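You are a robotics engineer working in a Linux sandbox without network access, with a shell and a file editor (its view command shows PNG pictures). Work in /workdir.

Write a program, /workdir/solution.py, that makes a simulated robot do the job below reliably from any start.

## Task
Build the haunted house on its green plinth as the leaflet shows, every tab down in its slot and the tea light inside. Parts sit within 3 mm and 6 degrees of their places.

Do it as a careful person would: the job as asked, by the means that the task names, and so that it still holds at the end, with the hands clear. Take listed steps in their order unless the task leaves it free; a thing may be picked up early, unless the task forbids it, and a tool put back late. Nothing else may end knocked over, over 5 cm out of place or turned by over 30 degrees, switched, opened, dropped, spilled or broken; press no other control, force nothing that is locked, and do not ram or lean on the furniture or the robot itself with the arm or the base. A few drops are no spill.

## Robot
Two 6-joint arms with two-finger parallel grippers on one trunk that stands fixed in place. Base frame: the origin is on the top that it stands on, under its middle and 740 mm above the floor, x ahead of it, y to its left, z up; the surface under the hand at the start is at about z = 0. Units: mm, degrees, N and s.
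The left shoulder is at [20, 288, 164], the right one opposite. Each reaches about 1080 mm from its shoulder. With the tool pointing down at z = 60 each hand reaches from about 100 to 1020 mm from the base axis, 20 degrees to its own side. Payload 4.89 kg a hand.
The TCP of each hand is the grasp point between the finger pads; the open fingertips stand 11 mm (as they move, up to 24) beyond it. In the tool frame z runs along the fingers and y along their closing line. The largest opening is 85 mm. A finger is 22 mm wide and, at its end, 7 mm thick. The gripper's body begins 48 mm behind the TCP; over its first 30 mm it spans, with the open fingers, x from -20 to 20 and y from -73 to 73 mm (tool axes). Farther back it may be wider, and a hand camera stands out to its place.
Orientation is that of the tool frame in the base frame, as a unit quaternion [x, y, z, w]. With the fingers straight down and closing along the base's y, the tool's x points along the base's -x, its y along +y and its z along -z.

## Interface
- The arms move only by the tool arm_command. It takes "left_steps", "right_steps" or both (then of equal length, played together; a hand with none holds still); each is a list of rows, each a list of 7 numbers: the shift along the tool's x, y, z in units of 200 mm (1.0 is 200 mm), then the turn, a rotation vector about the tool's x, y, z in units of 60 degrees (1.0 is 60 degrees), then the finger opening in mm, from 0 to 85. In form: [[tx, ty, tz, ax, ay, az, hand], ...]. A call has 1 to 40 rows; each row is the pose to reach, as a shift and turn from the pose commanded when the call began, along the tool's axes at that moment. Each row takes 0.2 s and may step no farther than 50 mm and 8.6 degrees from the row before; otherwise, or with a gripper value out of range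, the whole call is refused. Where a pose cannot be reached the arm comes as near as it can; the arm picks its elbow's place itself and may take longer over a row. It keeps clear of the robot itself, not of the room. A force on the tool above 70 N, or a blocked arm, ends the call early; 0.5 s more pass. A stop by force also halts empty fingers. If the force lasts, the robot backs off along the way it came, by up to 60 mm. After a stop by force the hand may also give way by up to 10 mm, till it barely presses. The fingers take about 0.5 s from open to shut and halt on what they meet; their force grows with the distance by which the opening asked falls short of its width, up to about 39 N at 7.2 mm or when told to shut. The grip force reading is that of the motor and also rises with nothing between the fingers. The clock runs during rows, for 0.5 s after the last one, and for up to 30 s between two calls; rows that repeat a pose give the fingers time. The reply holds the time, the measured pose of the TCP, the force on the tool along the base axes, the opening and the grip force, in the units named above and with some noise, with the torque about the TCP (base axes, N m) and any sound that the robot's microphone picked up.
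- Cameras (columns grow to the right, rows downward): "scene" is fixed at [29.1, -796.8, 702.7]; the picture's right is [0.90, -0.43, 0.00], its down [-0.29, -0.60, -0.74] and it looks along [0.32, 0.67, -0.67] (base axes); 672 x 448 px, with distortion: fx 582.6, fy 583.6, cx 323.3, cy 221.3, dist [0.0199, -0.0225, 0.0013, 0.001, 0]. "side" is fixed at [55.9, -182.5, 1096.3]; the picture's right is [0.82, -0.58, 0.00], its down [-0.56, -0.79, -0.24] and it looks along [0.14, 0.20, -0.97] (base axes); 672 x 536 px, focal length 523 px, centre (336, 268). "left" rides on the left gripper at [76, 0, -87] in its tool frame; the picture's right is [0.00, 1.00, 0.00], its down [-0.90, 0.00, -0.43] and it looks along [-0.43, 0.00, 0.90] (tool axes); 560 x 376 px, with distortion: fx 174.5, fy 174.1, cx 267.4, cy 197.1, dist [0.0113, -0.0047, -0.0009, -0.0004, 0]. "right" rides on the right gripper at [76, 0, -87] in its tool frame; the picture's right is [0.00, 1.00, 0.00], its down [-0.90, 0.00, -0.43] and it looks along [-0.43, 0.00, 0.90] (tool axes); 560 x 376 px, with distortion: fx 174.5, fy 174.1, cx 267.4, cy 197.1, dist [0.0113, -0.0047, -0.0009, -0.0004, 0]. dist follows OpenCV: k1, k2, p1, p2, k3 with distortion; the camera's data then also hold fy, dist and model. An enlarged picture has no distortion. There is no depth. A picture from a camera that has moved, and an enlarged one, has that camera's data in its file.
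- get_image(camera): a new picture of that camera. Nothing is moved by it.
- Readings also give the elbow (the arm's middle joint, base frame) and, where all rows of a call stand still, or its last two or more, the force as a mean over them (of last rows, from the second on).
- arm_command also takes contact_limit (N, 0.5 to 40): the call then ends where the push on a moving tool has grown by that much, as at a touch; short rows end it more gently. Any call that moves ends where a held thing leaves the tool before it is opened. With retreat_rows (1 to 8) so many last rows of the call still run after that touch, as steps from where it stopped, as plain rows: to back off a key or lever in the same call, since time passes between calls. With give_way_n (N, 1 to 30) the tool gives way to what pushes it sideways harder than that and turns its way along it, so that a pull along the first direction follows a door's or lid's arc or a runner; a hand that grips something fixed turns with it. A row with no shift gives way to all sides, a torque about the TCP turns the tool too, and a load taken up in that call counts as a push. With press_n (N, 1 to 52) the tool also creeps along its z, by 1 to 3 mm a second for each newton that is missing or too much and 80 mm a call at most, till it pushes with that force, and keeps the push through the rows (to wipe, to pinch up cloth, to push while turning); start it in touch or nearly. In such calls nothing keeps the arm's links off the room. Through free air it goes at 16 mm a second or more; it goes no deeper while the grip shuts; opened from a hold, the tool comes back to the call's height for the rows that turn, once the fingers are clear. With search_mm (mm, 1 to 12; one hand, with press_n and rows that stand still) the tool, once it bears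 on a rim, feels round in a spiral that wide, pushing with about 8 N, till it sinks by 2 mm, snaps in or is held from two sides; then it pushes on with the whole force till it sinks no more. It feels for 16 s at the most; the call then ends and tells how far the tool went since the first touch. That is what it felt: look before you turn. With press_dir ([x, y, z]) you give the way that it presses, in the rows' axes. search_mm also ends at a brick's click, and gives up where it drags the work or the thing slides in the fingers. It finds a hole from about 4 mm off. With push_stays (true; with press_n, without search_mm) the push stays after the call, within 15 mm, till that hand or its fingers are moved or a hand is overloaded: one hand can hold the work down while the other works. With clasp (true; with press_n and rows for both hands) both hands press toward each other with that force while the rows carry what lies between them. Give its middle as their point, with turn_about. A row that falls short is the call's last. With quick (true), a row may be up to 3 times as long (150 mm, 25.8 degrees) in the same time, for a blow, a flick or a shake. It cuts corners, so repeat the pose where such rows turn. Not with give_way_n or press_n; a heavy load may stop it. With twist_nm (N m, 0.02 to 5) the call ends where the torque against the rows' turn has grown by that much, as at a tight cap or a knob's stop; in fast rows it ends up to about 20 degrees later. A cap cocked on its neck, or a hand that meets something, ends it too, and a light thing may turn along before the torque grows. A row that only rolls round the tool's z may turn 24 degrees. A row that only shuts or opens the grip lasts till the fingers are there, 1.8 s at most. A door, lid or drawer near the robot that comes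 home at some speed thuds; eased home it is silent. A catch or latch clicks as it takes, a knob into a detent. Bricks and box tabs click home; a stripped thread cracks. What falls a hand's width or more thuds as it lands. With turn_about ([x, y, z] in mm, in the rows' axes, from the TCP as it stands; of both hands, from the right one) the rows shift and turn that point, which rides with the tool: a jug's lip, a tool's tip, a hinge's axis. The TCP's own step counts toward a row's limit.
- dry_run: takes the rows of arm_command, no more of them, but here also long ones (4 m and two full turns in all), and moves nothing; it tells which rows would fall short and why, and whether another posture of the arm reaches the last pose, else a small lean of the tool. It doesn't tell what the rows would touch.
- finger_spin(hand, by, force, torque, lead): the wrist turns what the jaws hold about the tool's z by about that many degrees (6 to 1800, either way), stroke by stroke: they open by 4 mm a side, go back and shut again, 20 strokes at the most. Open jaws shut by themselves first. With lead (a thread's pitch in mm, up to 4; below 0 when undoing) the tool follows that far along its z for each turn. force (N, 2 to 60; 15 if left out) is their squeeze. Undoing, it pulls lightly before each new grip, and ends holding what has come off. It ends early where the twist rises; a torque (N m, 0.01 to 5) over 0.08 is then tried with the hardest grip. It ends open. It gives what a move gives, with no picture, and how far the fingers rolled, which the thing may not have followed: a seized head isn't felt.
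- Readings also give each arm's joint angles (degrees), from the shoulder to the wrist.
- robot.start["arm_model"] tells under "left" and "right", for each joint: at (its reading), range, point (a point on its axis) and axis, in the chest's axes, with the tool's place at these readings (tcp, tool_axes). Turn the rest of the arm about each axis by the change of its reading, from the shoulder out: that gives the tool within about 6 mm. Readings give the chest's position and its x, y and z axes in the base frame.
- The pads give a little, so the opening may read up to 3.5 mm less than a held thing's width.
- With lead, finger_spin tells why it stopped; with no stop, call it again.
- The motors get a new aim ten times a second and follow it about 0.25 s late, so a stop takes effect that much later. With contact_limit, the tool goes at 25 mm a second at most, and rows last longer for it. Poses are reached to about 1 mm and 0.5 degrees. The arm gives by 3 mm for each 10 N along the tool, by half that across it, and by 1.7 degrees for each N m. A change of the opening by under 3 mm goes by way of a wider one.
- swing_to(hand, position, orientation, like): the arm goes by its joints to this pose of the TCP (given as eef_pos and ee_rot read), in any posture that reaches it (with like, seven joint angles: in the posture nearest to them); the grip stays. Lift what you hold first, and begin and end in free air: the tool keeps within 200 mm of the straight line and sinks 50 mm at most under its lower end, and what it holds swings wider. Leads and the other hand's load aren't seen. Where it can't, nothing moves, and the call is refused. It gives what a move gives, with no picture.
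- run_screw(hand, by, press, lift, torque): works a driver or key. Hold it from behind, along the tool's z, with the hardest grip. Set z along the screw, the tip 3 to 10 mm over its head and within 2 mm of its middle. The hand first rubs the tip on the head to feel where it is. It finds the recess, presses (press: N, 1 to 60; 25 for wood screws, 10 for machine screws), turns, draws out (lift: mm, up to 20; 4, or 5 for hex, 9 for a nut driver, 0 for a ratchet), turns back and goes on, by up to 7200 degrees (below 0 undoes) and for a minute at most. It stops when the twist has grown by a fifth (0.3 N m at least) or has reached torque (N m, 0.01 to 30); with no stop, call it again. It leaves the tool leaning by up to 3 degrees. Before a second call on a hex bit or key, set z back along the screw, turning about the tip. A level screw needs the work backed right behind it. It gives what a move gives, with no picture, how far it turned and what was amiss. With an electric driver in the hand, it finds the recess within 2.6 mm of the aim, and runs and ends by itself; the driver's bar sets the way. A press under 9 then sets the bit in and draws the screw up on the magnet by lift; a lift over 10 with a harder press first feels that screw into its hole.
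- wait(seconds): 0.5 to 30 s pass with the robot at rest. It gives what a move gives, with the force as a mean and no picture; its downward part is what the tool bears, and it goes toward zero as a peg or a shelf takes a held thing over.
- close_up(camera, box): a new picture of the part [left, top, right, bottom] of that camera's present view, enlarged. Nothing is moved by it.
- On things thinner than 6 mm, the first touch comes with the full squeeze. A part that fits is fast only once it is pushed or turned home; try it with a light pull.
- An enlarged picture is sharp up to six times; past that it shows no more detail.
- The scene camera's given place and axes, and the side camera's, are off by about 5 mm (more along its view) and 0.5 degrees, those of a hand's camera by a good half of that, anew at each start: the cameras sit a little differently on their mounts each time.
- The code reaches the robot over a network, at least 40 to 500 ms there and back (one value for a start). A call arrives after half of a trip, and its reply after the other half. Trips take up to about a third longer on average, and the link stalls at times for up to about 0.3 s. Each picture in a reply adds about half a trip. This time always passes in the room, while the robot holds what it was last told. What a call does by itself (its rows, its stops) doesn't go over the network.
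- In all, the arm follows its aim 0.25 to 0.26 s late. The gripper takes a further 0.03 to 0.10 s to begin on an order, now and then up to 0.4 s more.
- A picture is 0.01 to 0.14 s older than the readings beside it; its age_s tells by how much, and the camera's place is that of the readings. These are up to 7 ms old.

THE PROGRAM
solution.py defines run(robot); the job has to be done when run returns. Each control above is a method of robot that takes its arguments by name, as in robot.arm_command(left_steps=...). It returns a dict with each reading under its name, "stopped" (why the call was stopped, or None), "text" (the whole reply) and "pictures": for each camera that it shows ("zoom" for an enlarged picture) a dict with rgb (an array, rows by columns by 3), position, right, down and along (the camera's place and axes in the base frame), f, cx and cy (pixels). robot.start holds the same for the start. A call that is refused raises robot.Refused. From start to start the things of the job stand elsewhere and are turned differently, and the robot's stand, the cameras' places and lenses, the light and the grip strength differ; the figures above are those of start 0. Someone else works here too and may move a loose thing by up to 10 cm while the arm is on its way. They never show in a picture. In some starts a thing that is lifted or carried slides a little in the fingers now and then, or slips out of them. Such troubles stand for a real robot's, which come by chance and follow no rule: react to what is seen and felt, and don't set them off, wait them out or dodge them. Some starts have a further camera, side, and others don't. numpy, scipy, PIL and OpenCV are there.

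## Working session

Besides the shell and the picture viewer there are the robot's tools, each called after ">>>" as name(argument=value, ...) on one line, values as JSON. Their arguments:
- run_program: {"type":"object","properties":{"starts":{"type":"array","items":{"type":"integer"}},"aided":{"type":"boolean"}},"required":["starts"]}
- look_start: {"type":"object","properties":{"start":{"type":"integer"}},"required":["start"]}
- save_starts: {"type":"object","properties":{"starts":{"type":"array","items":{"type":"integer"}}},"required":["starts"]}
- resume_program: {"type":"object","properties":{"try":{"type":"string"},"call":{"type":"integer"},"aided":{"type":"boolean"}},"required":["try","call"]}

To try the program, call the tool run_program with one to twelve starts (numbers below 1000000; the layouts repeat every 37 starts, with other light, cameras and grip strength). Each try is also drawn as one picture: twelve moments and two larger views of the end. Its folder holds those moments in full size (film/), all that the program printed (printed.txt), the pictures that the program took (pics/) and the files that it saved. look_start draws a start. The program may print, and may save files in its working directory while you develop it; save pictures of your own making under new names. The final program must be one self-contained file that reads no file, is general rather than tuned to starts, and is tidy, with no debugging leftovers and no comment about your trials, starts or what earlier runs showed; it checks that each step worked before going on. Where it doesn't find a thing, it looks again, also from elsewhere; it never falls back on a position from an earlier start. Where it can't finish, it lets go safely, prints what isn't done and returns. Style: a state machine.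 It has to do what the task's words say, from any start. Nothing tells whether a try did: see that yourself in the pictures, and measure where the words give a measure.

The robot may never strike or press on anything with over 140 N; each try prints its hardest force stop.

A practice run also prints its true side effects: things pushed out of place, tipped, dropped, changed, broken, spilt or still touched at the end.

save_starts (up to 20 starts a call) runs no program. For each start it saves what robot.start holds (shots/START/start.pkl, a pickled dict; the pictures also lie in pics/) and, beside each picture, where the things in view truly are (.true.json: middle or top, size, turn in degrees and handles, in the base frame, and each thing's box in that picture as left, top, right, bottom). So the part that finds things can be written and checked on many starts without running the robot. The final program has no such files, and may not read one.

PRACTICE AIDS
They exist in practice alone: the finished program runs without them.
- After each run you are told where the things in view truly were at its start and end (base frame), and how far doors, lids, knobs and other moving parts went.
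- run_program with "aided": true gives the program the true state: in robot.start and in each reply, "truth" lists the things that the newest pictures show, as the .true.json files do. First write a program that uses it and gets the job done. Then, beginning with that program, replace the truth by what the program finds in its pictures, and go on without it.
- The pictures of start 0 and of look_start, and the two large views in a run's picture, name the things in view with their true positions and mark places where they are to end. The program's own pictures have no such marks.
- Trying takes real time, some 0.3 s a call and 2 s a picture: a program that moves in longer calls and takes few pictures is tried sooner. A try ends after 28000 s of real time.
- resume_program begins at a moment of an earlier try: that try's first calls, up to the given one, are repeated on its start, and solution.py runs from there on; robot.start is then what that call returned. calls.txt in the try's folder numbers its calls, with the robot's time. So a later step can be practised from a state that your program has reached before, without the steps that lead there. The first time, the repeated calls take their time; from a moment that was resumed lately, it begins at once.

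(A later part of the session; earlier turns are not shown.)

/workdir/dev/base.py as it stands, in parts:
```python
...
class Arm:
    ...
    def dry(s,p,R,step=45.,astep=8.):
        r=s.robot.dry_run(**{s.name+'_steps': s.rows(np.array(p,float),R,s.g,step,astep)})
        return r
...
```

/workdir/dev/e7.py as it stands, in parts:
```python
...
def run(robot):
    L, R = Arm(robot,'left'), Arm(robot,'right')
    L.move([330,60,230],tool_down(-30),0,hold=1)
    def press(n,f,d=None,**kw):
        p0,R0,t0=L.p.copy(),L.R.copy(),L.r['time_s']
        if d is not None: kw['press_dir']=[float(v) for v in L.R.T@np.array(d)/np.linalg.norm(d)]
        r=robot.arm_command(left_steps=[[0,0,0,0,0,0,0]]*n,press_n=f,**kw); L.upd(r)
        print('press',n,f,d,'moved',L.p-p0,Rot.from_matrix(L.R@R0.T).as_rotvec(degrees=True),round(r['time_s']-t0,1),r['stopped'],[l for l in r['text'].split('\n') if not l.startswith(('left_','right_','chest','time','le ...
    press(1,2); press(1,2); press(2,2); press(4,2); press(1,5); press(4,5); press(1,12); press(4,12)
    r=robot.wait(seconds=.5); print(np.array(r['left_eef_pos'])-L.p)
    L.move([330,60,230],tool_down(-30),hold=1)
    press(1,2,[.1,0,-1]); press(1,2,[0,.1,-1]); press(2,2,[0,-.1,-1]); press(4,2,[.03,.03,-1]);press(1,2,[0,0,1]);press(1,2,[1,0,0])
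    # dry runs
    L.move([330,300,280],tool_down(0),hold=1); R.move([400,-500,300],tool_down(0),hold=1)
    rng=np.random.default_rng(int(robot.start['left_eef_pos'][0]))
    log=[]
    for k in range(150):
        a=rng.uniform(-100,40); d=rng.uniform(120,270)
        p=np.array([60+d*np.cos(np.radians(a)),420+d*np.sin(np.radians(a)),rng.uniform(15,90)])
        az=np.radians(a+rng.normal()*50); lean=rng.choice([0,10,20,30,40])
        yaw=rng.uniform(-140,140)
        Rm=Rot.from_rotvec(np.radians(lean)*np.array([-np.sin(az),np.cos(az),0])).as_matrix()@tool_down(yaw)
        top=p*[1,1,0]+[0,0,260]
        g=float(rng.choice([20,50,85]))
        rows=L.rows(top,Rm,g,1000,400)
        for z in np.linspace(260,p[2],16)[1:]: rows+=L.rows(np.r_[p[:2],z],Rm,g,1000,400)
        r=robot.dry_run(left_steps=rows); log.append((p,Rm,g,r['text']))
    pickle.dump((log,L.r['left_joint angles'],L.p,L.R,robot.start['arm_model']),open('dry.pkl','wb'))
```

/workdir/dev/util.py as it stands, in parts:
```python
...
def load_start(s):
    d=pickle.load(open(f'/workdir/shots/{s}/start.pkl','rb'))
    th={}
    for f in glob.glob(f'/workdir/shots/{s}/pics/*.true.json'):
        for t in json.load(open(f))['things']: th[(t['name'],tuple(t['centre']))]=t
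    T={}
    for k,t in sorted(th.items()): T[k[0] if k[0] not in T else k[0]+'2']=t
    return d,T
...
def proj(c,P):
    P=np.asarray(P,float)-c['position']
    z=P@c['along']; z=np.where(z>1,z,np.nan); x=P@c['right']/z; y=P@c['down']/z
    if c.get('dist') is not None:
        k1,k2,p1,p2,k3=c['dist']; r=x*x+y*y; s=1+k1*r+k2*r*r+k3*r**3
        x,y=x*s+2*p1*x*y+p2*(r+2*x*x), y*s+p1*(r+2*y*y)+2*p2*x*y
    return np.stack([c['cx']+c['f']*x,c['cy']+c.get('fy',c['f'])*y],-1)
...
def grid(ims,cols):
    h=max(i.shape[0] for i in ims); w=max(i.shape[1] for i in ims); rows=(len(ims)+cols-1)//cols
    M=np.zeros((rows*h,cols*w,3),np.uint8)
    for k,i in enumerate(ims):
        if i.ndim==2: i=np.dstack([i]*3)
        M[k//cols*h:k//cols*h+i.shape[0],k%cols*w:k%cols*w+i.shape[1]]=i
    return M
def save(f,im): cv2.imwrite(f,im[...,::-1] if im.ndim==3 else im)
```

```bash
cd /workdir; cat > /tmp/k.py <<'E'
import pickle,numpy as np,re
from scipy.optimize import minimize
np.set_printoptions(precision=1,suppress=True,linewidth=160)
def ik(side,p,R):
    base=np.array([60,-420*side,164.]); z=R[:,2]; W=p-242*z; d=W-base; rho=np.hypot(*d[:2])
    if rho<134: return None
    phi=np.arctan2(d[1],d[0])-side*np.arcsin(134/rho)
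    er=np.array([np.cos(phi),np.sin(phi),0]); el=np.array([-np.sin(phi),np.cos(phi),0]); up=np.array([0,0,1.])
    a=np.cross(z,el); a/=np.linalg.norm(a)   # tool down -> er
    W1=W-100*a; r,h=(W1-base)@er,(W1-base)[2]; D=np.hypot(r,h)
    c=(425**2+D*D-392**2)/(2*425*D)
    if abs(c)>1: return None
    t=np.arctan2(h,r)+np.arccos(c); E=base+425*(np.cos(t)*er+np.sin(t)*up)
    el=el*side
    q4=180-np.degrees(np.arccos((425**2+392**2-D*D)/(2*425*392)))
    return dict(base=base,S=base+138*el,E=E+138*el,E2=E+7*el,F=W1-127*el,W1=W1,W=W,p=p,R=R,el=el,q=(np.degrees(phi)*side,90-np.degrees(t),q4))
def segd(P,a,b):
    t=np.clip((P-a)@(b-a)/((b-a)@(b-a)),0,1); return np.linalg.norm(P-a-t[:,None]*(b-a),axis=1)
D=[]
for s in (3,5):
    log,j,p,R,am=pickle.load(open(f'runs/010_start{s}/dry.pkl','rb')); print(j,ik(-1,p,R)['q'])
    for p,Rm,g,t in log:
        if 'joint' in t: print(t[t.index('('):][:60],np.array(ik(-1,p,Rm)['q'])); continue
        zs=np.r_[260,np.linspace(260,p[2],16)[1:]]
        if 'every row' in t: D.append((p,Rm,g,p[2],None)); continue
        if 'meet' not in t: print(t); continue
        rows=[int(x) for x in re.search(r'row ([\d, ]+) \(',t).group(1).split(',')]
        k=rows[0]-1
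        D.append((p,Rm,g,zs[k-1] if k else None,zs[k]))
print(len(D))
pickle.dump(D,open('/tmp/D.pkl','wb'))
def grip(w):
    P=[];
    for s in (-1,1):
        for x in (-6,6):
            P+=[[x,s*(w/2+6),16,7],[x,s*(w/2+6),0,7],[x,s*(w/2+8),-15,9]]
        for t in np.linspace(0,1,4): P.append([0,s*((w/2+20)*(1-t)+t*(55+w*.1)),-28-t*(42+w*.15),15])
    P+=[[0,0,-70,25],[0,20,-80,22],[0,-20,-80,22],[0,0,-110,39],[0,0,-140,39],[0,0,-170,40],[0,0,-200,40],[0,0,-242,42],[-44,0,-95,16],[-44,0,-115,16],[80,0,-100,22],[55,0,-115,10]]
    return np.array(P,float)
def clr(p,R,w,z):
    k=ik(-1,np.r_[p[:2],z],R)
    if k is None: return None
    G=grip(w); P=k['p']+G[:,:3]@R.T; r=G[:,3]
    P=np.r_[P,[k['W1'],(k['W1']+k['W'])/2]]; r=np.r_[r,40,40]
    o={}
    o['base']=segd(P,k['base']-[0,0,170],k['base']+[0,0,20])-r-60
    o['sh']=segd(P,k['base'],k['S']+20*k['el'])-r-60
    o['up']=segd(P,k['S'],k['E'])-r-50
    o['fore']=(segd(P,k['E2'],k['F'])-r-38)[:-9]
    n=min(o,key=lambda n:o[n].min()); return round(o[n].min()),n,int(o[n].argmin())
if __name__=='__main__':
  for w in (0,None,85):
    ok=[clr(p,R,g if w is None else w,z) for p,R,g,z,_ in D if z is not None]; bad=[clr(p,R,g if w is None else w,z) for p,R,g,_,z in D if z is not None]
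    print(w,'ok',sorted(o for o in ok if o)[:14]); print('bad',sorted(o for o in bad if o)[-24:])
E
python3 /tmp/k.py
```

```text
[-3.1, -33.2, 0.0, 123.0, 90.1, 90.3, -2.8] (np.float64(-3.044192853476458), np.float64(-33.24490628381159), np.float64(123.00817338598324))
left hand would fall short: row 1, 2, 3, 4, 5, 6, 7, 8, 9, 10, 11, 12, 13, 14, 15, 16 (row 1: the arm can't take that pose from this posture; short by 46.0 mm and 31.0 degrees; no clear posture reaches the last pose from here; it does with the tool turned by [21.0, 16.0, 14.0] degrees about the base axes)
(row 1: joint 6 at its end (1 is at the shoulder); short by  [ 81.1 -15.1 145.8]
(row 1: joint 6 at its end (1 is at the shoulder); short by  [-73.  -39.4 151.7]
left hand would fall short: row 1, 2, 3, 4, 5, 6, 7, 8, 9, 10, 11, 12, 13, 14, 15, 16 (row 1: the arm can't take that pose from this posture; short by 20.0 mm and 8.0 degrees; no clear posture reaches the last pose from here)
(row 4: joint 6 at its end (1 is at the shoulder); short by  [-57.4 -30.7 156.8]
(row 1: joint 6 at its end (1 is at the shoulder); short by  [-74.8 -27.5 155.3]
left hand would fall short: row 1, 2, 3, 4, 5, 6, 7, 8, 9, 10, 11, 12, 13, 14, 15, 16 (row 1: the arm can't take that pose from this posture; short by 119.0 mm and 35.0 degrees; no clear posture reaches the last pose from here)
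(row 1: joint 6 at its end (1 is at the shoulder); short by  [ 76.6   1.1 143.1]
left hand would fall short: row 1, 2, 3, 4, 5, 6, 7, 8, 9, 10, 11, 12, 13, 14, 15, 16 (row 1: the arm can't take that pose from this posture; short by 175.0 mm and 52.0 degrees; another posture of the arm reaches the last pose)
[-3.2, -32.8, 0.0, 122.9, 90.3, 90.1, -2.8] (np.float64(-3.089470439563053), np.float64(-32.767120322493014), np.float64(122.95472955923194))
(row 1: joint 6 at its end (1 is at the shoulder); short by  [ 82.1 -19.4 153. ]
(row 1: joint 6 at its end (1 is at the shoulder); short by  [-65.5 -14.2 148.2]
(row 1: joint 6 at its end (1 is at the shoulder); short by  [-48.1 -64.8 162.9]
288
0 ok [(9, 'sh', 9), (10, 'sh', 10), (11, 'sh', 30), (12, 'sh', 3), (12, 'sh', 8), (12, 'sh', 19), (13, 'sh', 13), (14, 'sh', 30), (14, 'sh', 30), (15, 'base', 9), (15, 'sh', 0), (15, 'sh', 8), (15, 'sh', 30), (15, 'sh', 30)]
bad [(24, 'sh', 17), (25, 'sh', 0), (30, 'sh', 13), (32, 'sh', 13), (34, 'sh', 10), (34, 'sh', 30), (34, 'up', 32), (35, 'sh', 19), (36, 'sh', 29), (37, 'sh', 13), (37, 'up', 32), (37, 'up', 32), (40, 'up', 32), (40, 'up', 32), (40, 'up', 32), (41, 'sh', 30), (42, 'sh', 9), (42, 'up', 32), (42, 'up', 32), (45, 'sh', 10), (48, 'sh', 10), (49, 'sh', 0), (66, 'sh', 0), (83, 'sh', 3)]
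None ok [(-14, 'sh', 16), (-12, 'sh', 6), (-11, 'sh', 6), (-11, 'sh', 10), (-10, 'sh', 6), (-9, 'sh', 3), (-9, 'sh', 13), (0, 'sh', 0), (0, 'sh', 10), (1, 'sh', 13), (3, 'sh', 13), (5, 'sh', 6), (5, 'sh', 10), (7, 'sh', 3)]
bad [(22, 'sh', 19), (22, 'sh', 30), (23, 'sh', 30), (30, 'sh', 13), (31, 'sh', 9), (31, 'sh', 13), (33, 'sh', 0), (33, 'sh', 10), (34, 'sh', 30), (34, 'up', 32), (36, 'sh', 29), (37, 'sh', 13), (37, 'up', 32), (37, 'up', 32), (40, 'up', 32), (40, 'up', 32), (40, 'up', 32), (41, 'sh', 9), (41, 'sh', 30), (42, 'up', 32), (44, 'sh', 10), (45, 'sh', 10), (57, 'sh', 0), (75, 'sh', 3)]
85 ok [(-25, 'sh', 10), (-15, 'sh', 0), (-14, 'sh', 16), (-12, 'sh', 6), (-12, 'sh', 6), (-12, 'sh', 6), (-11, 'sh', 6), (-10, 'sh', 6), (-9, 'sh', 3), (-9, 'sh', 13), (-7, 'sh', 16), (-6, 'sh', 3), (-6, 'sh', 13), (-6, 'sh', 16)]
bad [(21, 'sh', 10), (22, 'sh', 19), (23, 'sh', 30), (29, 'sh', 9), (30, 'sh', 13), (31, 'sh', 9), (33, 'sh', 0), (33, 'sh', 9), (33, 'sh', 13), (34, 'sh', 30), (34, 'up', 32), (36, 'sh', 10), (36, 'sh', 29), (37, 'sh', 13), (37, 'up', 32), (40, 'up', 32), (40, 'up', 32), (40, 'up', 32), (41, 'sh', 30), (42, 'up', 32), (43, 'sh', 10), (46, 'sh', 10), (51, 'sh', 0), (51, 'sh', 3)]
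```

```bash
cd /workdir; cat > /tmp/k2.py <<'E'
exec(open('/tmp/k.py').read().split("if __name__")[0])
for p,R,g,z0,z in D:
    if z is not None:
        c=clr(p,R,0,z)
        if c and c[0]>28: print(c,p,z0,z,R[:,2].round(2),R[:,0].round(2),np.array(ik(-1,np.r_[p[:2],z],R)['q']))
# fit: gripper as three capsules + camera; arm capsules free
S=[(ik(-1,np.r_[p[:2],z],R),1) for p,R,g,z,_ in D if z is not None]+[(ik(-1,np.r_[p[:2],z],R),-1) for p,R,g,_,z in D if z is not None]
S=[s for s in S if s[0]]
def C(x,k):
    G=np.array([[0,0,x[0],x[1]],[0,0,-10,x[2]],[0,x[3],-35,x[4]],[0,-x[3],-35,x[4]],[0,x[5],-70,x[6]],[0,-x[5],-70,x[6]],[0,0,-110,x[7]],[0,0,-150,x[7]],[0,0,-200,x[8]],[0,0,-242,x[8]],[-44,0,-105,x[9]],[80,0,-100,x[10]]])
    P=k['p']+G[:,:3]@k['R'].T; r=G[:,3]
    return min((segd(P,k['base']-[0,0,170],k['base']+[0,0,20])-r-x[11]).min(),(segd(P,k['base'],k['S']+x[12]*k['el'])-r-x[13]).min(),(segd(P,k['S'],k['E'])-r-x[14]).min())
x0=np.array([15,13,15,25,15,45,18,39,41,16,22,80,20,80,70.])
def L(x): 
    m=np.array([C(x,k)*y for k,y in S]); return np.log1p(np.exp(-np.clip(m,-12,99)/2)).sum()+((x-x0)**2).sum()/300
r=minimize(L,x0,method='Powell',options=dict(maxfev=1500)); print(r.x,r.fun)
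print(sorted(round(C(r.x,k)*y)for k,y in S)[:30])
E
python3 /tmp/k2.py | grep -v '^(row\|^left'
```

```text
[-3.1, -33.2, 0.0, 123.0, 90.1, 90.3, -2.8] (np.float64(-3.044192853476458), np.float64(-33.24490628381159), np.float64(123.00817338598324))
[-3.2, -32.8, 0.0, 122.9, 90.3, 90.1, -2.8] (np.float64(-3.089470439563053), np.float64(-32.767120322493014), np.float64(122.95472955923194))
288
(35, 'sh', 19) [ 45.8 214.2  38.7] 68.17501336762069 53.41924516512998 [ 0.  0. -1.] [-0.8 -0.6  0. ] [ 53.4 -43.7 160.3]
(42, 'sh', 9) [ 59.  239.1  25.1] 56.38014392412609 40.71707807213576 [ 0.1  0.1 -1. ] [0.7 0.7 0.2] [ 57.7 -36.3 160.2]
(42, 'up', 32) [210.1 515.5  15.9] 64.71868822313141 48.44524557505903 [-0.2  0.  -1. ] [-0.4  0.9  0.1] [-64.4 -40.4 160.3]
(45, 'sh', 10) [207.2 478.7  48.5] None 260.0 [ 0.  0. -1.] [0.2 1.  0. ] [-79.4 -63.1 131.3]
(40, 'up', 32) [165.7 278.8  40.2] 54.852039841079545 40.19861411544235 [-0.   0.2 -1. ] [ 0.6 -0.8 -0.2] [ 19.6 -38.  160.7]
(34, 'up', 32) [281.  401.7  16.8] 49.2684945761186 33.05837877428158 [ 0.  0. -1.] [0.7 0.7 0. ] [-32.4 -32.2 161.5]
(49, 'sh', 0) [206.2 490.5  51.1] None 260.0 [ 0.  0. -1.] [-0.4  0.9  0. ] [-81.4 -62.  131.3]
(40, 'up', 32) [155.1 226.3  29.2] 59.939463047535696 44.55019097426921 [ 0.  0. -1.] [-0.9 -0.4  0. ] [ 25.5 -37.5 160.7]
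(37, 'sh', 13) [161.  499.7  46.6] None 260.0 [-0.1 -0.1 -1. ] [ 0.3 -1.   0.1] [-93.7 -59.2 129.9]
(48, 'sh', 10) [167.  509.4  40.4] None 260.0 [-0.1 -0.6 -0.8] [ 0.1  0.8 -0.6] [-89.4 -32.  124.3]
(66, 'sh', 0) [211.3 510.9  88.1] None 260.0 [ 0.  0. -1.] [-0.3  0.9  0. ] [-80.4 -58.  131.3]
(30, 'sh', 13) [176.9 504.6  79.3] None 260.0 [ 0.1 -0.5 -0.9] [ 0.4  0.8 -0.4] [-101.3  -43.9  126.7]
(41, 'sh', 30) [271.9 452.6  51.8] 93.43343584350075 79.55288883045912 [ 0.   0.3 -0.9] [-1.   0.1  0. ] [-25.3 -38.8 160.4]
(40, 'up', 32) [ 80.  187.9  29. ] 75.2184676408705 59.82000661094304 [ 0.6 -0.1 -0.8] [-0.7 -0.3 -0.6] [ 90.3  -8.9 160.6]
(83, 'sh', 3) [233.2 498.2  87.8] None 260.0 [ 0.  0. -1.] [-1.  0.  0.] [-69.1 -54.6 131.1]
(42, 'up', 32) [249.7 288.   33.4] 48.462406982853054 33.352578910199696 [ 0.3  0.4 -0.9] [-0.9  0.5 -0.1] [ 31.5  -8.5 160.4]
(36, 'sh', 29) [263.2 464.3  19.2] 99.45325153641795 83.39857669005977 [ 0.1  0.2 -1. ] [0.5 0.8 0.2] [-47.3 -54.2 160.1]
(34, 'sh', 10) [210.7 469.   26.6] None 260.0 [-0.  -0.3 -0.9] [ 0.6  0.8 -0.3] [-81.9 -49.9 127.6]
(37, 'up', 32) [218.2 343.1  32.6] 93.24659420538518 78.087193678602 [ 0.2  0.5 -0.9] [0.7 0.6 0.5] [ 21.6 -37.3 161.1]
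(34, 'sh', 30) [270.5 493.   55.6] 69.19247781956926 55.56336909239566 [-0.1  0.2 -1. ] [-0.6 -0.8 -0.1] [-44.8 -33.1 159.8]
(37, 'up', 32) [208.6 518.5  60.5] 87.05970297297472 73.75660320166509 [-0.2  0.3 -0.9] [-0.5  0.8  0.3] [-51.1 -45.5 161.1]
(32, 'sh', 13) [207.  441.3  24.4] None 260.0 [ 0.  0. -1.] [-0.2 -1.   0. ] [-72.7 -66.5 131. ]
[14.2 13.4 15.  25.5 17.7 47.9 18.1 39.  41.  16.  18.  73.  10.7 80.6 70. ] 218.2104063548167
[-95, -64, -57, -47, -39, -32, -29, -28, -25, -25, -25, -24, -24, -24, -22, -18, -18, -15, -15, -11, -10, -8, -8, -8, -7, -6, -6, -6, -6, -6]
```

```bash
cd /workdir; sed -i 's/^S=\[s for s in S if s\[0\]\]/print(max(s[0]["q"][2] for s in S if s[0] and s[1]>0)); S=[s for s in S if s[0] and (s[1]>0 or (s[0]["q"][2]<159.5 and s[0]["p"][2]<259))]/; s/c\[0\]>28/c[0]>280/' /tmp/k2.py; cat >> /tmp/k2.py <<'E'
for k,y in S:
    if k['q'][1]<-48 and k['p'][2]>100: print(y,np.array(k['q']),k['E'])
E
python3 /tmp/k2.py | grep -v '^(row\|^left' | head -40
```

```text
[-3.1, -33.2, 0.0, 123.0, 90.1, 90.3, -2.8] (np.float64(-3.044192853476458), np.float64(-33.24490628381159), np.float64(123.00817338598324))
[-3.2, -32.8, 0.0, 122.9, 90.3, 90.1, -2.8] (np.float64(-3.089470439563053), np.float64(-32.767120322493014), np.float64(122.95472955923194))
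288
159.55377755006265
[ 8.  15.9 15.  24.6 18.2 47.2 18.3 39.  41.  16.  17.4 73.2  9.1 80.9 70. ] 82.92179488066213
[-9, -8, -7, -6, -6, -6, -6, -5, -5, -5, -5, -4, -3, -3, -3, -2, -2, -2, -2, -2, -2, -2, -2, -1, -1, -1, -1, -1, -1, -1]
1 [ 12.7 -60.7 135.2] [-332.   366.6  371.7]
1 [ 18.1 -61.9 147.7] [-339.3  405.4  364. ]
1 [ 24.9 -56.1 147.9] [-318.1  443.6  400.9]
1 [-34.3 -57.3 133.5] [-157.5  104.4  393.7]
1 [ -2.4 -51.1 129.6] [-264.6  268.   430.8]
1 [ 17.5 -59.6 147.9] [-331.   398.6  379.3]
1 [ 36.5 -61.1 152.9] [-321.1  530.1  369.7]
1 [-55.9 -52.1 150.8] [-13.7  64.8 424.9]
1 [-12.2 -55.6 147.9] [-253.6  211.   404.1]
1 [-20.6 -78.6 156.5] [-281.2  144.1  248.2]
1 [-35.1 -63.5 140.8] [-171.9   88.2  353.3]
1 [-54.5 -63.1 148.6] [-47.4  31.3 356.4]
1 [-58.5 -76.1 134.3] [-37.9  -3.8 266.2]
1 [-62.6 -50.2 130.2] [ 32.2  66.7 436.2]
1 [ -4.2 -61.  148.9] [-300.9  255.4  369.8]
1 [ 14.7 -62.7 145.8] [-340.3  382.1  358.9]
1 [-21.1 -64.9 145. ] [-249.6  152.9  344.2]
1 [-62.6 -64.1 140.5] [  6.5  17.  349.4]
1 [-15.7 -69.1 147.7] [-285.   179.8  315.6]
1 [ 36.8 -63.1 141.2] [-326.1  536.3  356.6]
1 [-17.5 -64.7 136. ] [-264.9  172.6  345.3]
1 [-13.7 -61.  129.4] [-268.4  197.8  370.1]
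1 [-38.3 -66.7 133.1] [-160.9   69.9  332.1]
1 [  7.3 -50.8 145.5] [-284.   325.1  432.9]
1 [ 33.6 -64.8 133.7] [-336.8  518.   344.7]
1 [-56.4 -63.7 137.5] [-35.7  26.2 352.3]
1 [-25.7 -58.8 134.3] [-207.9  138.2  384.1]
1 [  6.9 -68.  138.4] [-347.6  330.1  323.4]
1 [ 27.8 -50.8 130. ] [-295.9  451.4  432.4]
1 [ 40.2 -50.5 149.3] [-279.6  526.1  434.4]
1 [-49.4 -59.  131.8] [-72.3  53.6 382.9]
1 [-40.4 -73.5 135.1] [-160.8   50.8  284.8]
1 [-71.1 -54.1 148. ] [ 79.3  49.8 413.5]
1 [-12.7 -52.5 133.8] [-238.5  211.4  423. ]
```

```bash
cd /workdir; python3 - <<'E'
import pickle,sys; sys.path.insert(0,'dev')
from util import *
g=pickle.load(open('runs/011_start3/geo.pkl','rb'))
e=g[-2]; im=e[3]['rgb'].copy()
for z in range(0,500,50):
    u=proj(e[3],[0,0,z]); 
    if np.isfinite(u).all(): cv2.circle(im,(int(u[0]),int(u[1])),3,(255,0,0),-1)
ims=[cv2.rotate(im,cv2.ROTATE_180)]
for s in (1,4,9,14,22):
    d,T=load_start(s); c=d['pictures']['scene']; im=c['rgb'].copy()
    for z in range(0,900,50):
        u=proj(c,[0,0,z]); 
        if np.isfinite(u).all(): cv2.circle(im,(int(u[0]),int(u[1])),3,(255,0,0),-1)
    ims.append(cv2.resize(im,(560,375)))
save('/tmp/m.png',grid(ims,3))
for s in range(37):
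    d,T=load_start(s); L=T['haunted house leaflet']; P=T['house plinth']
    print(s,L['centre'][:2],L['yaw'],P['centre'][:2],P['yaw'],'roof',T['house roof']['centre'],T['house roof']['yaw'],T['house roof']['tilt'],'tea',T['battery tea light']['centre'],T['battery tea light']['tilt'],'W',T.get('wall holder',{}).get('centre'))
E
```

```text
0 [625.0, -40.0] -90.0 [400.0, -45.0] 174.0 roof [342.0, -221.0, 48.0] -114.0 8 tea [373.0, 139.0, 18.0] 0 W [250.0, 245.0, 8.0]
1 [601.0, -35.0] -96.0 [325.0, 10.0] -2.0 roof [307.0, -196.0, 48.0] 166.0 8 tea [156.0, 117.0, 18.0] 0 W [269.0, 290.0, 8.0]
2 [588.0, -1.0] -96.0 [202.0, -9.0] 172.0 roof [272.0, -193.0, 56.0] -92.0 0 tea [406.0, -30.0, 18.0] 0 W None
3 [599.0, -10.0] -83.0 [309.0, -37.0] -76.0 roof [273.0, -245.0, 56.0] -90.0 0 tea [164.0, -92.0, 18.0] 0 W [273.0, 250.0, 8.0]
4 [619.0, -49.0] -92.0 [279.0, -32.0] -97.0 roof [404.0, -259.0, 48.0] 166.0 8 tea [371.0, 222.0, 18.0] 0 W [273.0, 250.0, 8.0]
5 [597.0, -7.0] -90.0 [359.0, 1.0] 172.0 roof [334.0, -182.0, 48.0] 2.0 8 tea [178.0, 146.0, 18.0] 0 W None
6 [626.0, -17.0] -89.0 [366.0, 33.0] -12.0 roof [179.0, -169.0, 48.0] 117.0 8 tea [184.0, 383.0, 18.0] 0 W [273.0, 300.0, 8.0]
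7 [607.0, 30.0] -92.0 [319.0, 26.0] -88.0 roof [353.0, -172.0, 48.0] -109.0 8 tea [369.0, 239.0, 18.0] 0 W [273.0, 300.0, 8.0]
8 [615.0, 65.0] -90.0 [230.0, 46.0] 178.0 roof [141.0, -277.0, 48.0] -143.0 8 tea [359.0, 215.0, 18.0] 0 W [273.0, 300.0, 8.0]
9 [588.0, 82.0] -88.0 [184.0, 47.0] 11.0 roof [394.0, -120.0, 40.0] 82.0 0 tea [408.0, 336.0, 18.0] 0 W [261.0, 349.0, 8.0]
10 [625.0, 10.0] -90.0 [377.0, 8.0] -28.0 roof [244.0, -188.0, 48.0] 7.0 8 tea [172.0, 456.0, 18.0] 0 W [273.0, 300.0, 8.0]
11 [620.0, -91.0] -92.0 [405.0, -39.0] -88.0 roof [211.0, -132.0, 40.0] -145.0 0 tea [247.0, 12.0, 18.0] 0 W [273.0, 250.0, 8.0]
12 [611.0, -34.0] -85.0 [274.0, 13.0] 8.0 roof [141.0, -242.0, 40.0] -85.0 0 tea [397.0, 236.0, 18.0] 0 W None
13 [618.0, 42.0] -91.0 [226.0, 18.0] 164.0 roof [323.0, -197.0, 48.0] -19.0 8 tea [191.0, 353.0, 25.0] 28 W [273.0, 300.0, 8.0]
14 [619.0, 51.0] -90.0 [374.0, 28.0] 1.0 roof [340.0, -175.0, 48.0] 134.0 8 tea [148.0, 21.0, 18.0] 0 W [273.0, 299.0, 8.0]
15 [599.0, -8.0] -94.0 [239.0, -21.0] 7.0 roof [202.0, -190.0, 48.0] 3.0 8 tea [331.0, 491.0, 18.0] 0 W None
16 [620.0, -7.0] -90.0 [398.0, 5.0] -2.0 roof [201.0, 80.0, 40.0] -169.0 0 tea [161.0, 364.0, 18.0] 0 W None
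17 [612.0, -47.0] -90.0 [327.0, 19.0] -82.0 roof [304.0, -174.0, 48.0] 4.0 8 tea [404.0, 224.0, 18.0] 0 W None
18 [605.0, 9.0] -85.0 [360.0, 43.0] -4.0 roof [177.0, -188.0, 48.0] 17.0 8 tea [397.0, 282.0, 18.0] 0 W [273.0, 300.0, 8.0]
19 [540.0, 45.0] -81.0 [207.0, 16.0] 84.0 roof [126.0, -186.0, 51.0] 74.0 9 tea [265.0, 492.0, 18.0] 0 W None
20 [627.0, 64.0] -90.0 [384.0, 63.0] -150.0 roof [240.0, -161.0, 48.0] 178.0 8 tea [214.0, 18.0, 18.0] 0 W [273.0, 350.0, 8.0]
21 [592.0, -4.0] -83.0 [322.0, 10.0] -84.0 roof [170.0, -195.0, 48.0] 102.0 8 tea [151.0, 85.0, 18.0] 0 W [273.0, 300.0, 8.0]
22 [595.0, -11.0] -95.0 [226.0, -8.0] -3.0 roof [357.0, -171.0, 49.0] -86.0 6 tea [394.0, 43.0, 18.0] 0 W None
23 [611.0, -19.0] -91.0 [298.0, 20.0] -93.0 roof [294.0, -192.0, 56.0] -26.0 0 tea [342.0, 481.0, 18.0] 0 W None
24 [604.0, -35.0] -85.0 [362.0, 19.0] -1.0 roof [356.0, -170.0, 48.0] -1.0 8 tea [191.0, 424.0, 18.0] 0 W [273.0, 292.0, 8.0]
25 [610.0, 38.0] -90.0 [373.0, 1.0] 9.0 roof [160.0, -231.0, 48.0] 87.0 10 tea [146.0, 0.0, 18.0] 0 W [260.0, 298.0, 8.0]
26 [617.0, -8.0] -91.0 [279.0, -2.0] -88.0 roof [380.0, -192.0, 48.0] -97.0 8 tea [177.0, 193.0, 18.0] 0 W [273.0, 300.0, 8.0]
27 [605.0, -4.0] -89.0 [352.0, 18.0] 24.0 roof [144.0, -218.0, 48.0] -128.0 8 tea [168.0, 64.0, 18.0] 0 W NoneTraceback (most recent call last):
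  File "<stdin>", line 17, in <module>
KeyError: 'haunted house leaflet'
```

View /tmp/m.png

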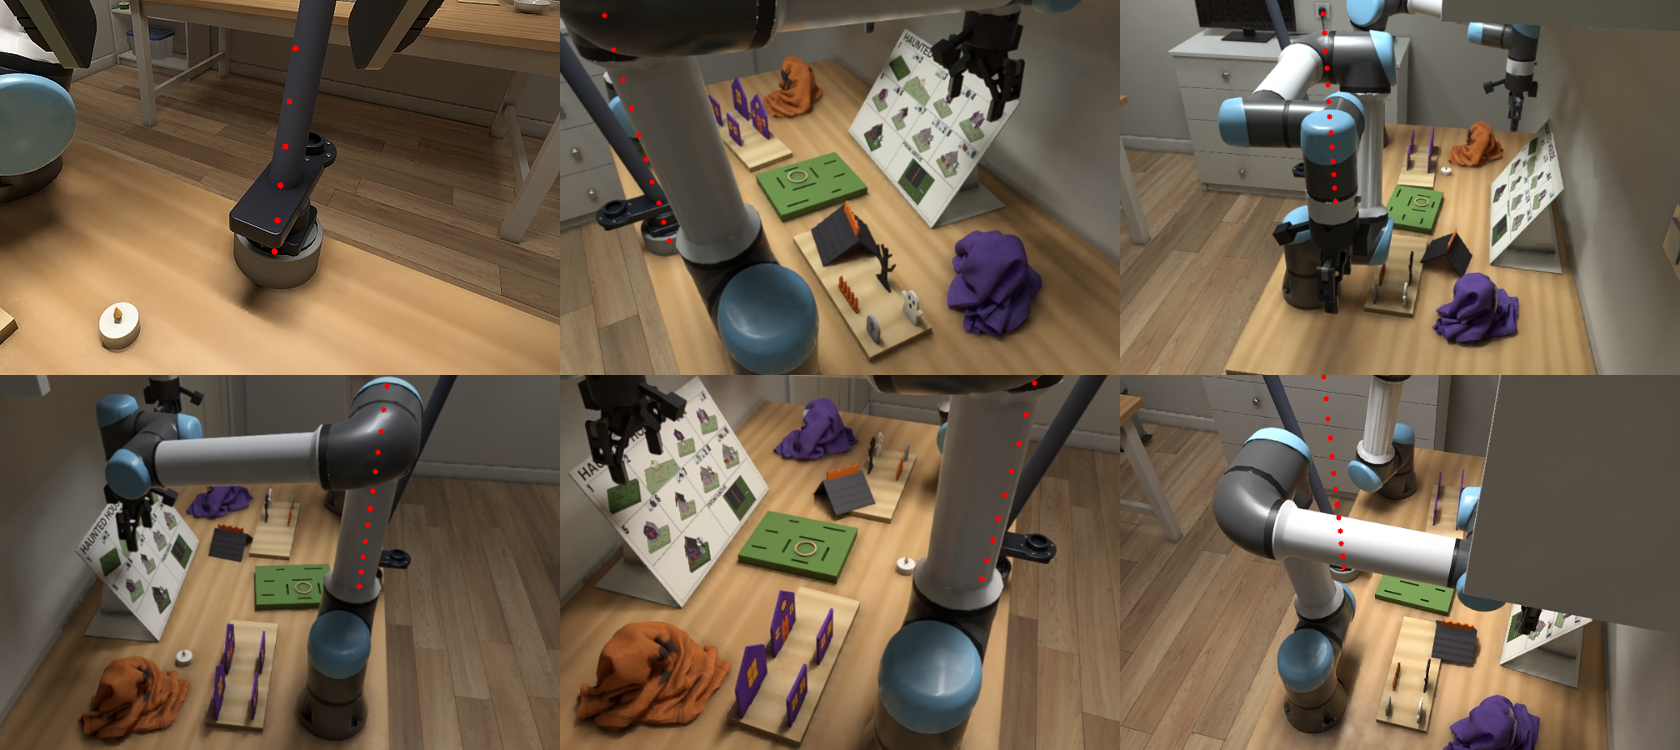

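```bash
mkdir -p /workdir/src && cd /workdir/src && cat > p1_geometry.py <<'E'
"""Builds the haunted house on its plinth, in the order of the leaflet.

The hand cameras find the kit by matching its shapes and calibrate themselves on the plinth. Each part is then
taken through a state machine: locate, plan, pick, inspect in the hand, place, check.

Poses are 4 x 4 matrices in the base frame; lengths are in mm and angles in degrees.
"""
import itertools
from dataclasses import dataclass, field

import cv2
import numpy as np
from scipy.ndimage import gaussian_filter1d
from scipy.optimize import least_squares
from scipy.spatial.transform import Rotation


# ----------------------------------------------------------------------------------------------------------------------
# Geometry
# ----------------------------------------------------------------------------------------------------------------------

def shift(x=0.0, y=0.0, z=0.0):
    pose = np.eye(4)
    pose[:3, 3] = x, y, z
    return pose


def turn(x=0.0, y=0.0, z=0.0):
    """The rotation with this rotation vector."""
    pose = np.eye(4)
    pose[:3, :3] = Rotation.from_rotvec([x, y, z], degrees=True).as_matrix()
    return pose


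def twist(six):
    return shift(*six[:3]) @ turn(*six[3:])


def untwist(pose):
    return np.r_[pose[:3, 3], Rotation.from_matrix(pose[:3, :3]).as_rotvec(degrees=True)]


def inverse(pose):
    return np.linalg.inv(pose)


def apply(pose, points):
    return np.asarray(points, float) @ pose[:3, :3].T + pose[:3, 3]


def length(vectors):
    return np.linalg.norm(vectors, axis=-1)


def unit(vectors):
    return vectors / np.maximum(length(vectors), 1e-9)[..., None]


def dot(a, b):
    return (a * b).sum(-1)


def yaw_of(pose):
    return np.degrees(np.arctan2(pose[1, 0], pose[0, 0]))


def tilt_of(pose):
    """The angle between a pose's z axis and the upright."""
    return np.degrees(np.arccos(np.clip(pose[2, 2], -1, 1)))


def at_height(pose, z):
    return shift(z=z - pose[2, 3]) @ pose


def segment_distance(points, a, b):
    along = np.clip(dot(points - a, b - a) / np.maximum(dot(b - a, b - a), 1e-9), 0, 1)
    return length(points - a - along[..., None] * (b - a))


def rectangle(width, height, x=0.0, z=0.0):
    return np.array([(-1, -1), (1, -1), (1, 1), (-1, 1)]) * (width / 2, height / 2) + (x, z)


def arc(radius, start=0, end=345, count=24, x=0.0, z=0.0):
    angles = np.radians(np.linspace(start, end, count))
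    return [(x + radius * np.cos(a), z + radius * np.sin(a)) for a in angles]


def mirrored(right_half):
    """A whole outline, from its right half listed upward."""
    return list(right_half) + [(-x, z) for x, z in reversed(right_half) if abs(x) > 1e-6]


LEVEL = turn(x=-90)  # lays a prism's outline into the x-y plane


class Prism:
    """An anticlockwise outline in the x-z plane of a frame, with holes, extruded evenly along y."""

    MARGIN = 30.0

    def __init__(self, outline, depth, colour=None, frame=np.eye(4), holes=()):
        self.outline = np.array(outline, float)
        self.holes = [np.array(hole, float)[::-1] for hole in holes]
        self.half, self.colour, self.frame = depth / 2, colour, frame
        low, high = self.outline.min(0), self.outline.max(0)
        self.low, self.high = np.array([low[0], -self.half, low[1]]), np.array([high[0], self.half, high[1]])
        self.origin, self.cell = low - self.MARGIN, max(1.0, (high - low).max() / 200)
        axes = [np.arange(a, b + self.MARGIN, self.cell) for a, b in zip(self.origin, high)]
        grid = np.stack(np.meshgrid(*axes, indexing="ij"), -1)
        nearest, inside = np.full(grid.shape[:2], np.inf), np.zeros(grid.shape[:2], bool)
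        for a, b in zip(self.outline, np.roll(self.outline, -1, 0)):
            nearest = np.minimum(nearest, segment_distance(grid, a, b))
            if a[1] != b[1]:
                crossing = a[0] + (grid[..., 1] - a[1]) * (b[0] - a[0]) / (b[1] - a[1])
                inside ^= ((a[1] > grid[..., 1]) != (b[1] > grid[..., 1])) & (grid[..., 0] < crossing)
        self.field = np.where(inside, -nearest, nearest)

    def outline_distance(self, points):
        cells = (points[..., ::2] - self.origin) / self.cell
        kept = np.clip(cells, 0, np.array(self.field.shape) - 1.001)
        i, j = kept[..., 0].astype(int), kept[..., 1].astype(int)
        s, t = kept[..., 0] - i, kept[..., 1] - j
        near = self.field[i, j] * (1 - t) + self.field[i, j + 1] * t
        far = self.field[i + 1, j] * (1 - t) + self.field[i + 1, j + 1] * t
        return np.maximum(near * (1 - s) + far * s, np.where(length(cells - kept) > 0,
                          length(np.maximum(np.maximum(self.low - points, points - self.high), 0)[..., ::2]), -np.inf))

    def distance(self, points):
        """Signed distance of points in the prism's own frame."""
        flat, deep = self.outline_distance(points), np.abs(points[..., 1]) - self.half
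        return np.hypot(np.maximum(flat, 0), np.maximum(deep, 0)) + np.minimum(np.maximum(flat, deep), 0)

    def hides(self, eye, points):
        """Which points, in the prism's own frame, it hides from the eye."""
        rays = eye - points
        rays[np.abs(rays) < 1e-6] = 1e-6
        a, b = (self.low + 0.3 - points) / rays, (self.high - 0.3 - points) / rays
        enter, leave = np.maximum(np.minimum(a, b).max(1), 0), np.minimum(np.maximum(a, b).min(1), 1)
        hidden = enter < leave
        steps = np.linspace(enter[hidden], leave[hidden], 24).T
        probes = points[hidden, None] + steps[..., None] * rays[hidden, None]
        hidden[hidden] = self.outline_distance(probes).min(1) < -0.4
        return hidden

    def edges(self):
        """Rows of point, tangent and the normals of the two faces that meet there, in the frame of the shape."""
        rows, y = [], np.array([0.0, 1.0, 0.0])
        spacing = np.clip(length(self.high - self.low) / 45, 1.5, 4.0)
        for ring, sides in [(self.outline, (-1, 1))] + [(hole, (-1,)) for hole in self.holes]:
            corners = np.insert(ring, 1, 0.0, axis=1)
            spans = np.roll(corners, -1, 0) - corners
            normals = np.cross(y, unit(spans))
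            for corner, span, normal, before in zip(corners, spans, normals, np.roll(normals, 1, 0)):
                count = max(1, round(length(span) / spacing))
                for side, k in itertools.product(sides, range(count)):
                    rows.append([corner + span * (k + 0.5) / count + side * self.half * y, unit(span), side * y, normal])
                if len(sides) == 2 and np.cross(normal, before)[1] > 1e-3:
                    count = max(1, round(2 * self.half / spacing))
                    rows += [[corner + self.half * (2 * (k + 0.5) / count - 1) * y, y, before, normal]
                             for k in range(count)]
        rows = np.array(rows) @ self.frame[:3, :3].T
        rows[:, 0] += self.frame[:3, 3]
        return rows


class Shape:
    """A solid made of prisms."""

    def __init__(self, *prisms):
        self.prisms = prisms
        edges = [prism.edges() for prism in prisms]
        self.edges = np.concatenate(edges)
        self.colours = np.concatenate([[prism.colour] * len(rows) for prism, rows in zip(prisms, edges)])
        self.points = self.edges[:, 0]
        self.centre = (self.points.min(0) + self.points.max(0)) / 2
        self.radius = length(self.points - self.centre).max()

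    def distance(self, points):
        return np.min([prism.distance(apply(inverse(prism.frame), points)) for prism in self.prisms], 0)

    def hides(self, eye, points):
        frames = [inverse(prism.frame) for prism in self.prisms]
        return np.any([prism.hides(apply(f, eye), apply(f, points)) for prism, f in zip(self.prisms, frames)], 0)


@dataclass(eq=False)
class Body:
    """A shape at a pose."""
    shape: Shape
    pose: np.ndarray = None

    @property
    def centre(self):
        return apply(self.pose, self.shape.centre)

    @property
    def points(self):
        return apply(self.pose, self.shape.points)

    def distance(self, points):
        return self.shape.distance(apply(inverse(self.pose), points))

    def hides(self, eye, points):
        back = inverse(self.pose)
        return self.shape.hides(apply(back, eye), apply(back, points))
E
cat > p4_model.py <<'E'


# ----------------------------------------------------------------------------------------------------------------------
# The robot's own shape and kinematics
# ----------------------------------------------------------------------------------------------------------------------

UP = np.array([0.0, 0.0, 1.0])
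DOWN = turn(y=180)  # the tool with its fingers straight down, closing along y
CAMERA_MOUNT = shift(76, 0, -87) @ turn(y=-25.48) @ turn(z=90)
UPPER_ARM, FOREARM, WRIST_LINK, WRIST_TO_TCP = 425.0, 392.0, 100.0, 242.0
SHOULDER_OFFSET, FOREARM_OFFSET, WRIST_OFFSET = 138.0, 7.0, 134.0
POLE = [(np.array([0.0, 0.0, 0.0]), np.array([0.0, 0.0, 90.0]), 55.0),
        (np.array([0.0, 0.0, 100.0]), np.array([-230.0, 0.0, 900.0]), 35.0)]


def fingertip(opening):
    """How far the fingertips stand beyond the TCP."""
    return np.sqrt(57.5 ** 2 - (opening / 2 - 5.7) ** 2) - 33.0


def gripper_spheres(opening):
    """Rows of centre and radius, in the tool frame, that cover fingers, gripper, camera and the last link."""
    tip, inner = fingertip(opening), opening / 2
    knuckle, coupler = np.array([inner + 24, tip - 53]), np.array([55 + 0.11 * opening, -68 - 0.26 * opening])
    finger = [(x, inner + 3.6, tip - 3.6, 3.6) for x in (-7.5, 0, 7.5)]
    finger += [(x, inner + 6.5, tip - back, 6.8) for x in (-4.5, 4.5) for back in (11, 22, 33)]
    finger += [(x, inner + 8, tip - 47, 9) for x in (-10, 10)]
    finger += [(x, *(knuckle + t * (coupler - knuckle)), 10) for x in (-7, 7) for t in np.linspace(0, 1, 4)]
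    finger += [(0, 22, -80, 22), (-44, 6, -96, 16), (-44, 6, -114, 16)]
    trunk = [(0, 0, -64, 20), (80, 0, -100, 21), (55, 0, -117, 11)]
    trunk += [(0, 0, -back, 40) for back in (122, 150, 180, 210, 242, 268)]
    return np.array(finger + [(x, -y, z, r) for x, y, z, r in finger] + trunk, float)


def tool_pose(position, yaw=0.0, lean=(0.0, 0.0)):
    """The tool pointing down, turned by yaw and then leant by a level rotation vector."""
    return shift(*position) @ turn(*lean) @ turn(z=yaw) @ DOWN


def yaw_and_lean(pose):
    back = -pose[:3, 2]
    lean = unit(np.cross(UP, back)) * np.degrees(np.arccos(np.clip(back[2], -1, 1)))
    return yaw_of(turn(*-lean) @ pose @ DOWN), lean[:2]


def line(start, end, step=25.0, extra_turn=0.0):
    """Poses on the straight way from start to end, the end included; the yaw goes the short way plus extra_turn."""
    (yaw0, lean0), (yaw1, lean1) = yaw_and_lean(start), yaw_and_lean(end)
    change = (yaw1 - yaw0 + 180) % 360 - 180 + extra_turn
    count = int(max(length(end[:3, 3] - start[:3, 3]) / step, (abs(change) + length(lean1 - lean0)) * 6 / step)) + 1
    t = np.arange(1, count + 1)[:, None] / count
    leans = Rotation.from_rotvec(np.c_[lean0 + t * (lean1 - lean0), 0 * t], degrees=True)
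    poses = np.tile(np.eye(4), (count, 1, 1))
    poses[:, :3, :3] = (leans * Rotation.from_rotvec(UP * (yaw0 + t * change), degrees=True)).as_matrix() @ DOWN[:3, :3]
    poses[:, :3, 3] = start[:3, 3] + t * (end[:3, 3] - start[:3, 3])
    return poses


class Posture:
    """Where an arm's links are for each of a series of tool poses, elbow up. Side is 1 on the left, -1 on the right."""

    def __init__(self, side, poses, opening):
        self.poses = poses = np.reshape(poses, (-1, 4, 4))
        base = np.array([60.0, 420.0 * side, 164.0])
        along = poses[:, :3, 2]
        wrist = poses[:, :3, 3] - WRIST_TO_TCP * along
        reach = np.maximum(length((wrist - base)[:, :2]), WRIST_OFFSET)
        heading = np.arctan2(wrist[:, 1] - base[1], wrist[:, 0] - base[0]) + side * np.arcsin(WRIST_OFFSET / reach)
        ahead = np.stack([np.cos(heading), np.sin(heading), 0 * heading], -1)
        left = np.cross(UP, ahead)
        inward, link = -side * left, unit(np.cross(along, left))
        first_wrist = wrist - WRIST_LINK * link
        out, up = dot(first_wrist - base, ahead), first_wrist[:, 2] - base[2]
        span = np.hypot(out, up)
        rise = np.arctan2(up, out) + np.arccos(np.clip(
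            (UPPER_ARM ** 2 + span ** 2 - FOREARM ** 2) / (2 * UPPER_ARM * span), -1, 1))
        elbow = base + UPPER_ARM * (np.cos(rise)[:, None] * ahead + np.sin(rise)[:, None] * UP)
        bend = np.degrees(np.arccos(np.clip(
            (span ** 2 - UPPER_ARM ** 2 - FOREARM ** 2) / (2 * UPPER_ARM * FOREARM), -1, 1)))
        forearm_end = first_wrist - (WRIST_OFFSET - FOREARM_OFFSET) * inward
        forearm = unit(forearm_end - elbow - FOREARM_OFFSET * inward)
        pitch = (np.degrees(np.arctan2(dot(np.cross(link, forearm), left), dot(link, forearm))) + 180) % 360 - 90
        swing = np.degrees(np.arccos(np.clip(dot(along, inward), -1, 1)))
        self.roll = np.degrees(np.arctan2(dot(poses[:, :3, 1], link), -dot(poses[:, :3, 0], link)))
        self.joint_room = np.min([
            reach - WRIST_OFFSET - 15, 125 - np.abs(np.degrees(heading)), 165 - np.degrees(rise), bend - 15, 158 - bend,
            pitch + 55, 260 - pitch, swing - 20, 160 - swing, 170 - np.abs(self.roll)], 0)

        base = np.broadcast_to(base, wrist.shape)
        shoulder = base + SHOULDER_OFFSET * inward
        self.trunk = [(base - 164 * UP, base + 20 * UP, 60.0), (base, shoulder + 10 * inward, 61.0),
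                      (shoulder, elbow + SHOULDER_OFFSET * inward, 52.0)]
        self.limbs = [(elbow + (SHOULDER_OFFSET + 10) * inward, elbow + FOREARM_OFFSET * inward, 60.0),
                      (elbow + FOREARM_OFFSET * inward, forearm_end, 42.0),
                      (forearm_end - 15 * inward, first_wrist, 42.0), (first_wrist - 20 * link, wrist, 42.0)]
        spheres = gripper_spheres(opening)
        self.hand = np.einsum("nij,sj->nsi", poses[:, :3, :3], spheres[:, :3]) + poses[:, None, :3, 3]
        self.hand_radii = spheres[:, 3]
        links = self.trunk + self.limbs
        counts = [3, 4, 10, 4, 11, 5, 4]
        self.arm = np.concatenate([np.linspace(a, b, n, axis=1) for (a, b, _), n in zip(links, counts)], 1)
        self.arm_radii = np.repeat([radius for _, _, radius in links], counts)
        self.spheres = np.concatenate([self.hand, self.arm], 1)
        self.radii = np.r_[self.hand_radii, self.arm_radii]

    @staticmethod
    def _gap(centres, radii, capsules):
        gaps = [segment_distance(centres, a[..., None, :], b[..., None, :]) - radii - r for a, b, r in capsules]
        return np.min(gaps, (0, 2))

    def own_room(self):
        """For each pose, what is left of the joints' ranges and of the gaps to the arm's own links and the pole."""
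        front = self.hand_radii < 30
        return np.min([3 * self.joint_room,
                       self._gap(self.hand, self.hand_radii, self.trunk) - 22,
                       self._gap(self.hand[:, front], self.hand_radii[front], self.limbs[:2]) - 22,
                       self._gap(self.spheres, self.radii, POLE) - 15], 0)

    def gap_to(self, other):
        """For each pose, the gap to another arm that stands in a single posture."""
        links = self._gap(self.spheres, self.radii, other.trunk + other.limbs)
        near = length(self.spheres - other.hand[0].mean(0)) < 400
        gaps = np.full(near.shape, 100.0)
        gaps[near] = (length(self.spheres[near][:, None] - other.hand[0]) - other.hand_radii).min(1)
        return np.minimum(links, (gaps - np.where(near, self.radii, 0)).min(1))
E
cat > /tmp/t1.py <<'E'
exec(open('/workdir/src/p1_geometry.py').read()+open('/workdir/src/p4_model.py').read())
import pickle,sys; sys.path.insert(0,'/workdir/dev')
from util import load_start
np.set_printoptions(precision=2,suppress=True,linewidth=150)
print(CAMERA_MOUNT)
log=pickle.load(open('/workdir/runs/006_start3/cal.pkl','rb'))
def P(r,n):
    T=shift(*r[n+'_eef_pos']); T[:3,:3]=Rotation.from_quat(r[n+'_ee_rot']).as_matrix(); return T
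import re
src=open('/workdir/src/p4_model.py').read().replace("        base = np.broadcast_to","        self.q=np.c_[np.degrees(heading),90-np.degrees(rise),bend,pitch,swing,self.roll]\n        base = np.broadcast_to"); exec(src)
g=pickle.load(open('/workdir/runs/011_start3/geo.pkl','rb'))
for e in [g[i] for i in (0,5,7,8,16,17)]:
    n=e[1]; r=e[2]; k=Posture(1 if n=='left' else -1,P(r,n),85); print(n,r[n+'_joint angles'],k.q[0],k.own_room())
D=pickle.load(open('/tmp/D.pkl','rb'))
def room(p,R,z):
    T=shift(p[0],p[1],z); T[:3,:3]=R; return round(Posture(1,T,0).own_room()[0])
print('bad',sorted(room(p,R,z) for p,R,g,_,z in D if z is not None)[-20:])
print('ok',np.percentile([room(p,R,z) for p,R,g,z,_ in D if z is not None],[0,5,10,25,50]))
for s in range(37):
    d,T=load_start(s); a,b=Posture(1,P(d,'left'),85),Posture(-1,P(d,'right'),85)
    if min(a.own_room()[0],b.own_room()[0])<15 or a.gap_to(b)[0]<60 or abs(a.q[0,2]-d['left_joint angles'][3])>1 or abs(b.q[0,2]-d['right_joint angles'][3])>1: print(s,a.own_room(),b.own_room(),a.gap_to(b),d['left_eef_pos'],d['right_eef_pos'])
E
python3 /tmp/t1.py
```

```text
[[  0.    -0.9   -0.43  76.  ]
 [  1.     0.     0.     0.  ]
 [  0.    -0.43   0.9  -87.  ]
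 [  0.     0.     0.     1.  ]]
right [-17.5, -27.2, 0.0, 130.9, 86.8, 90.5, -175.2] [ -17.55  -27.17  130.95   86.82   90.51 -175.19] [-15.57]
left [20.9, -9.2, 0.0, 120.6, 94.3, 99.2, 152.4] [ -20.94   -9.19  120.64   94.29   99.26 -152.39] [52.84]
left [49.3, 5.7, 0.0, 136.0, 165.2, 63.9, -45.3] [-49.27   5.69 136.   165.11  63.98  45.36] [62.23]
left [-7.2, -28.2, 0.0, 139.1, 86.3, 17.4, -115.8] [  7.21 -28.15 139.03  86.2   17.44 115.86] [-7.67]
left [30.4, -14.4, 0.0, 107.8, 74.9, 60.3, -124.3] [-30.39 -14.3  107.79  74.84  60.32 124.37] [120.96]
left [51.6, -0.7, 0.0, 125.8, 222.7, 141.7, -5.9] [-51.64  -0.76 125.75 222.47 141.72   5.86] [-0.29]
bad [-3, -2, -2, -2, -2, -2, -2, -1, 0, 0, 0, 0, 0, 0, 0, 0, 1, 6, 10, 13]
ok [-92.   -12.75  -6.5   -1.     9.5 ]
```

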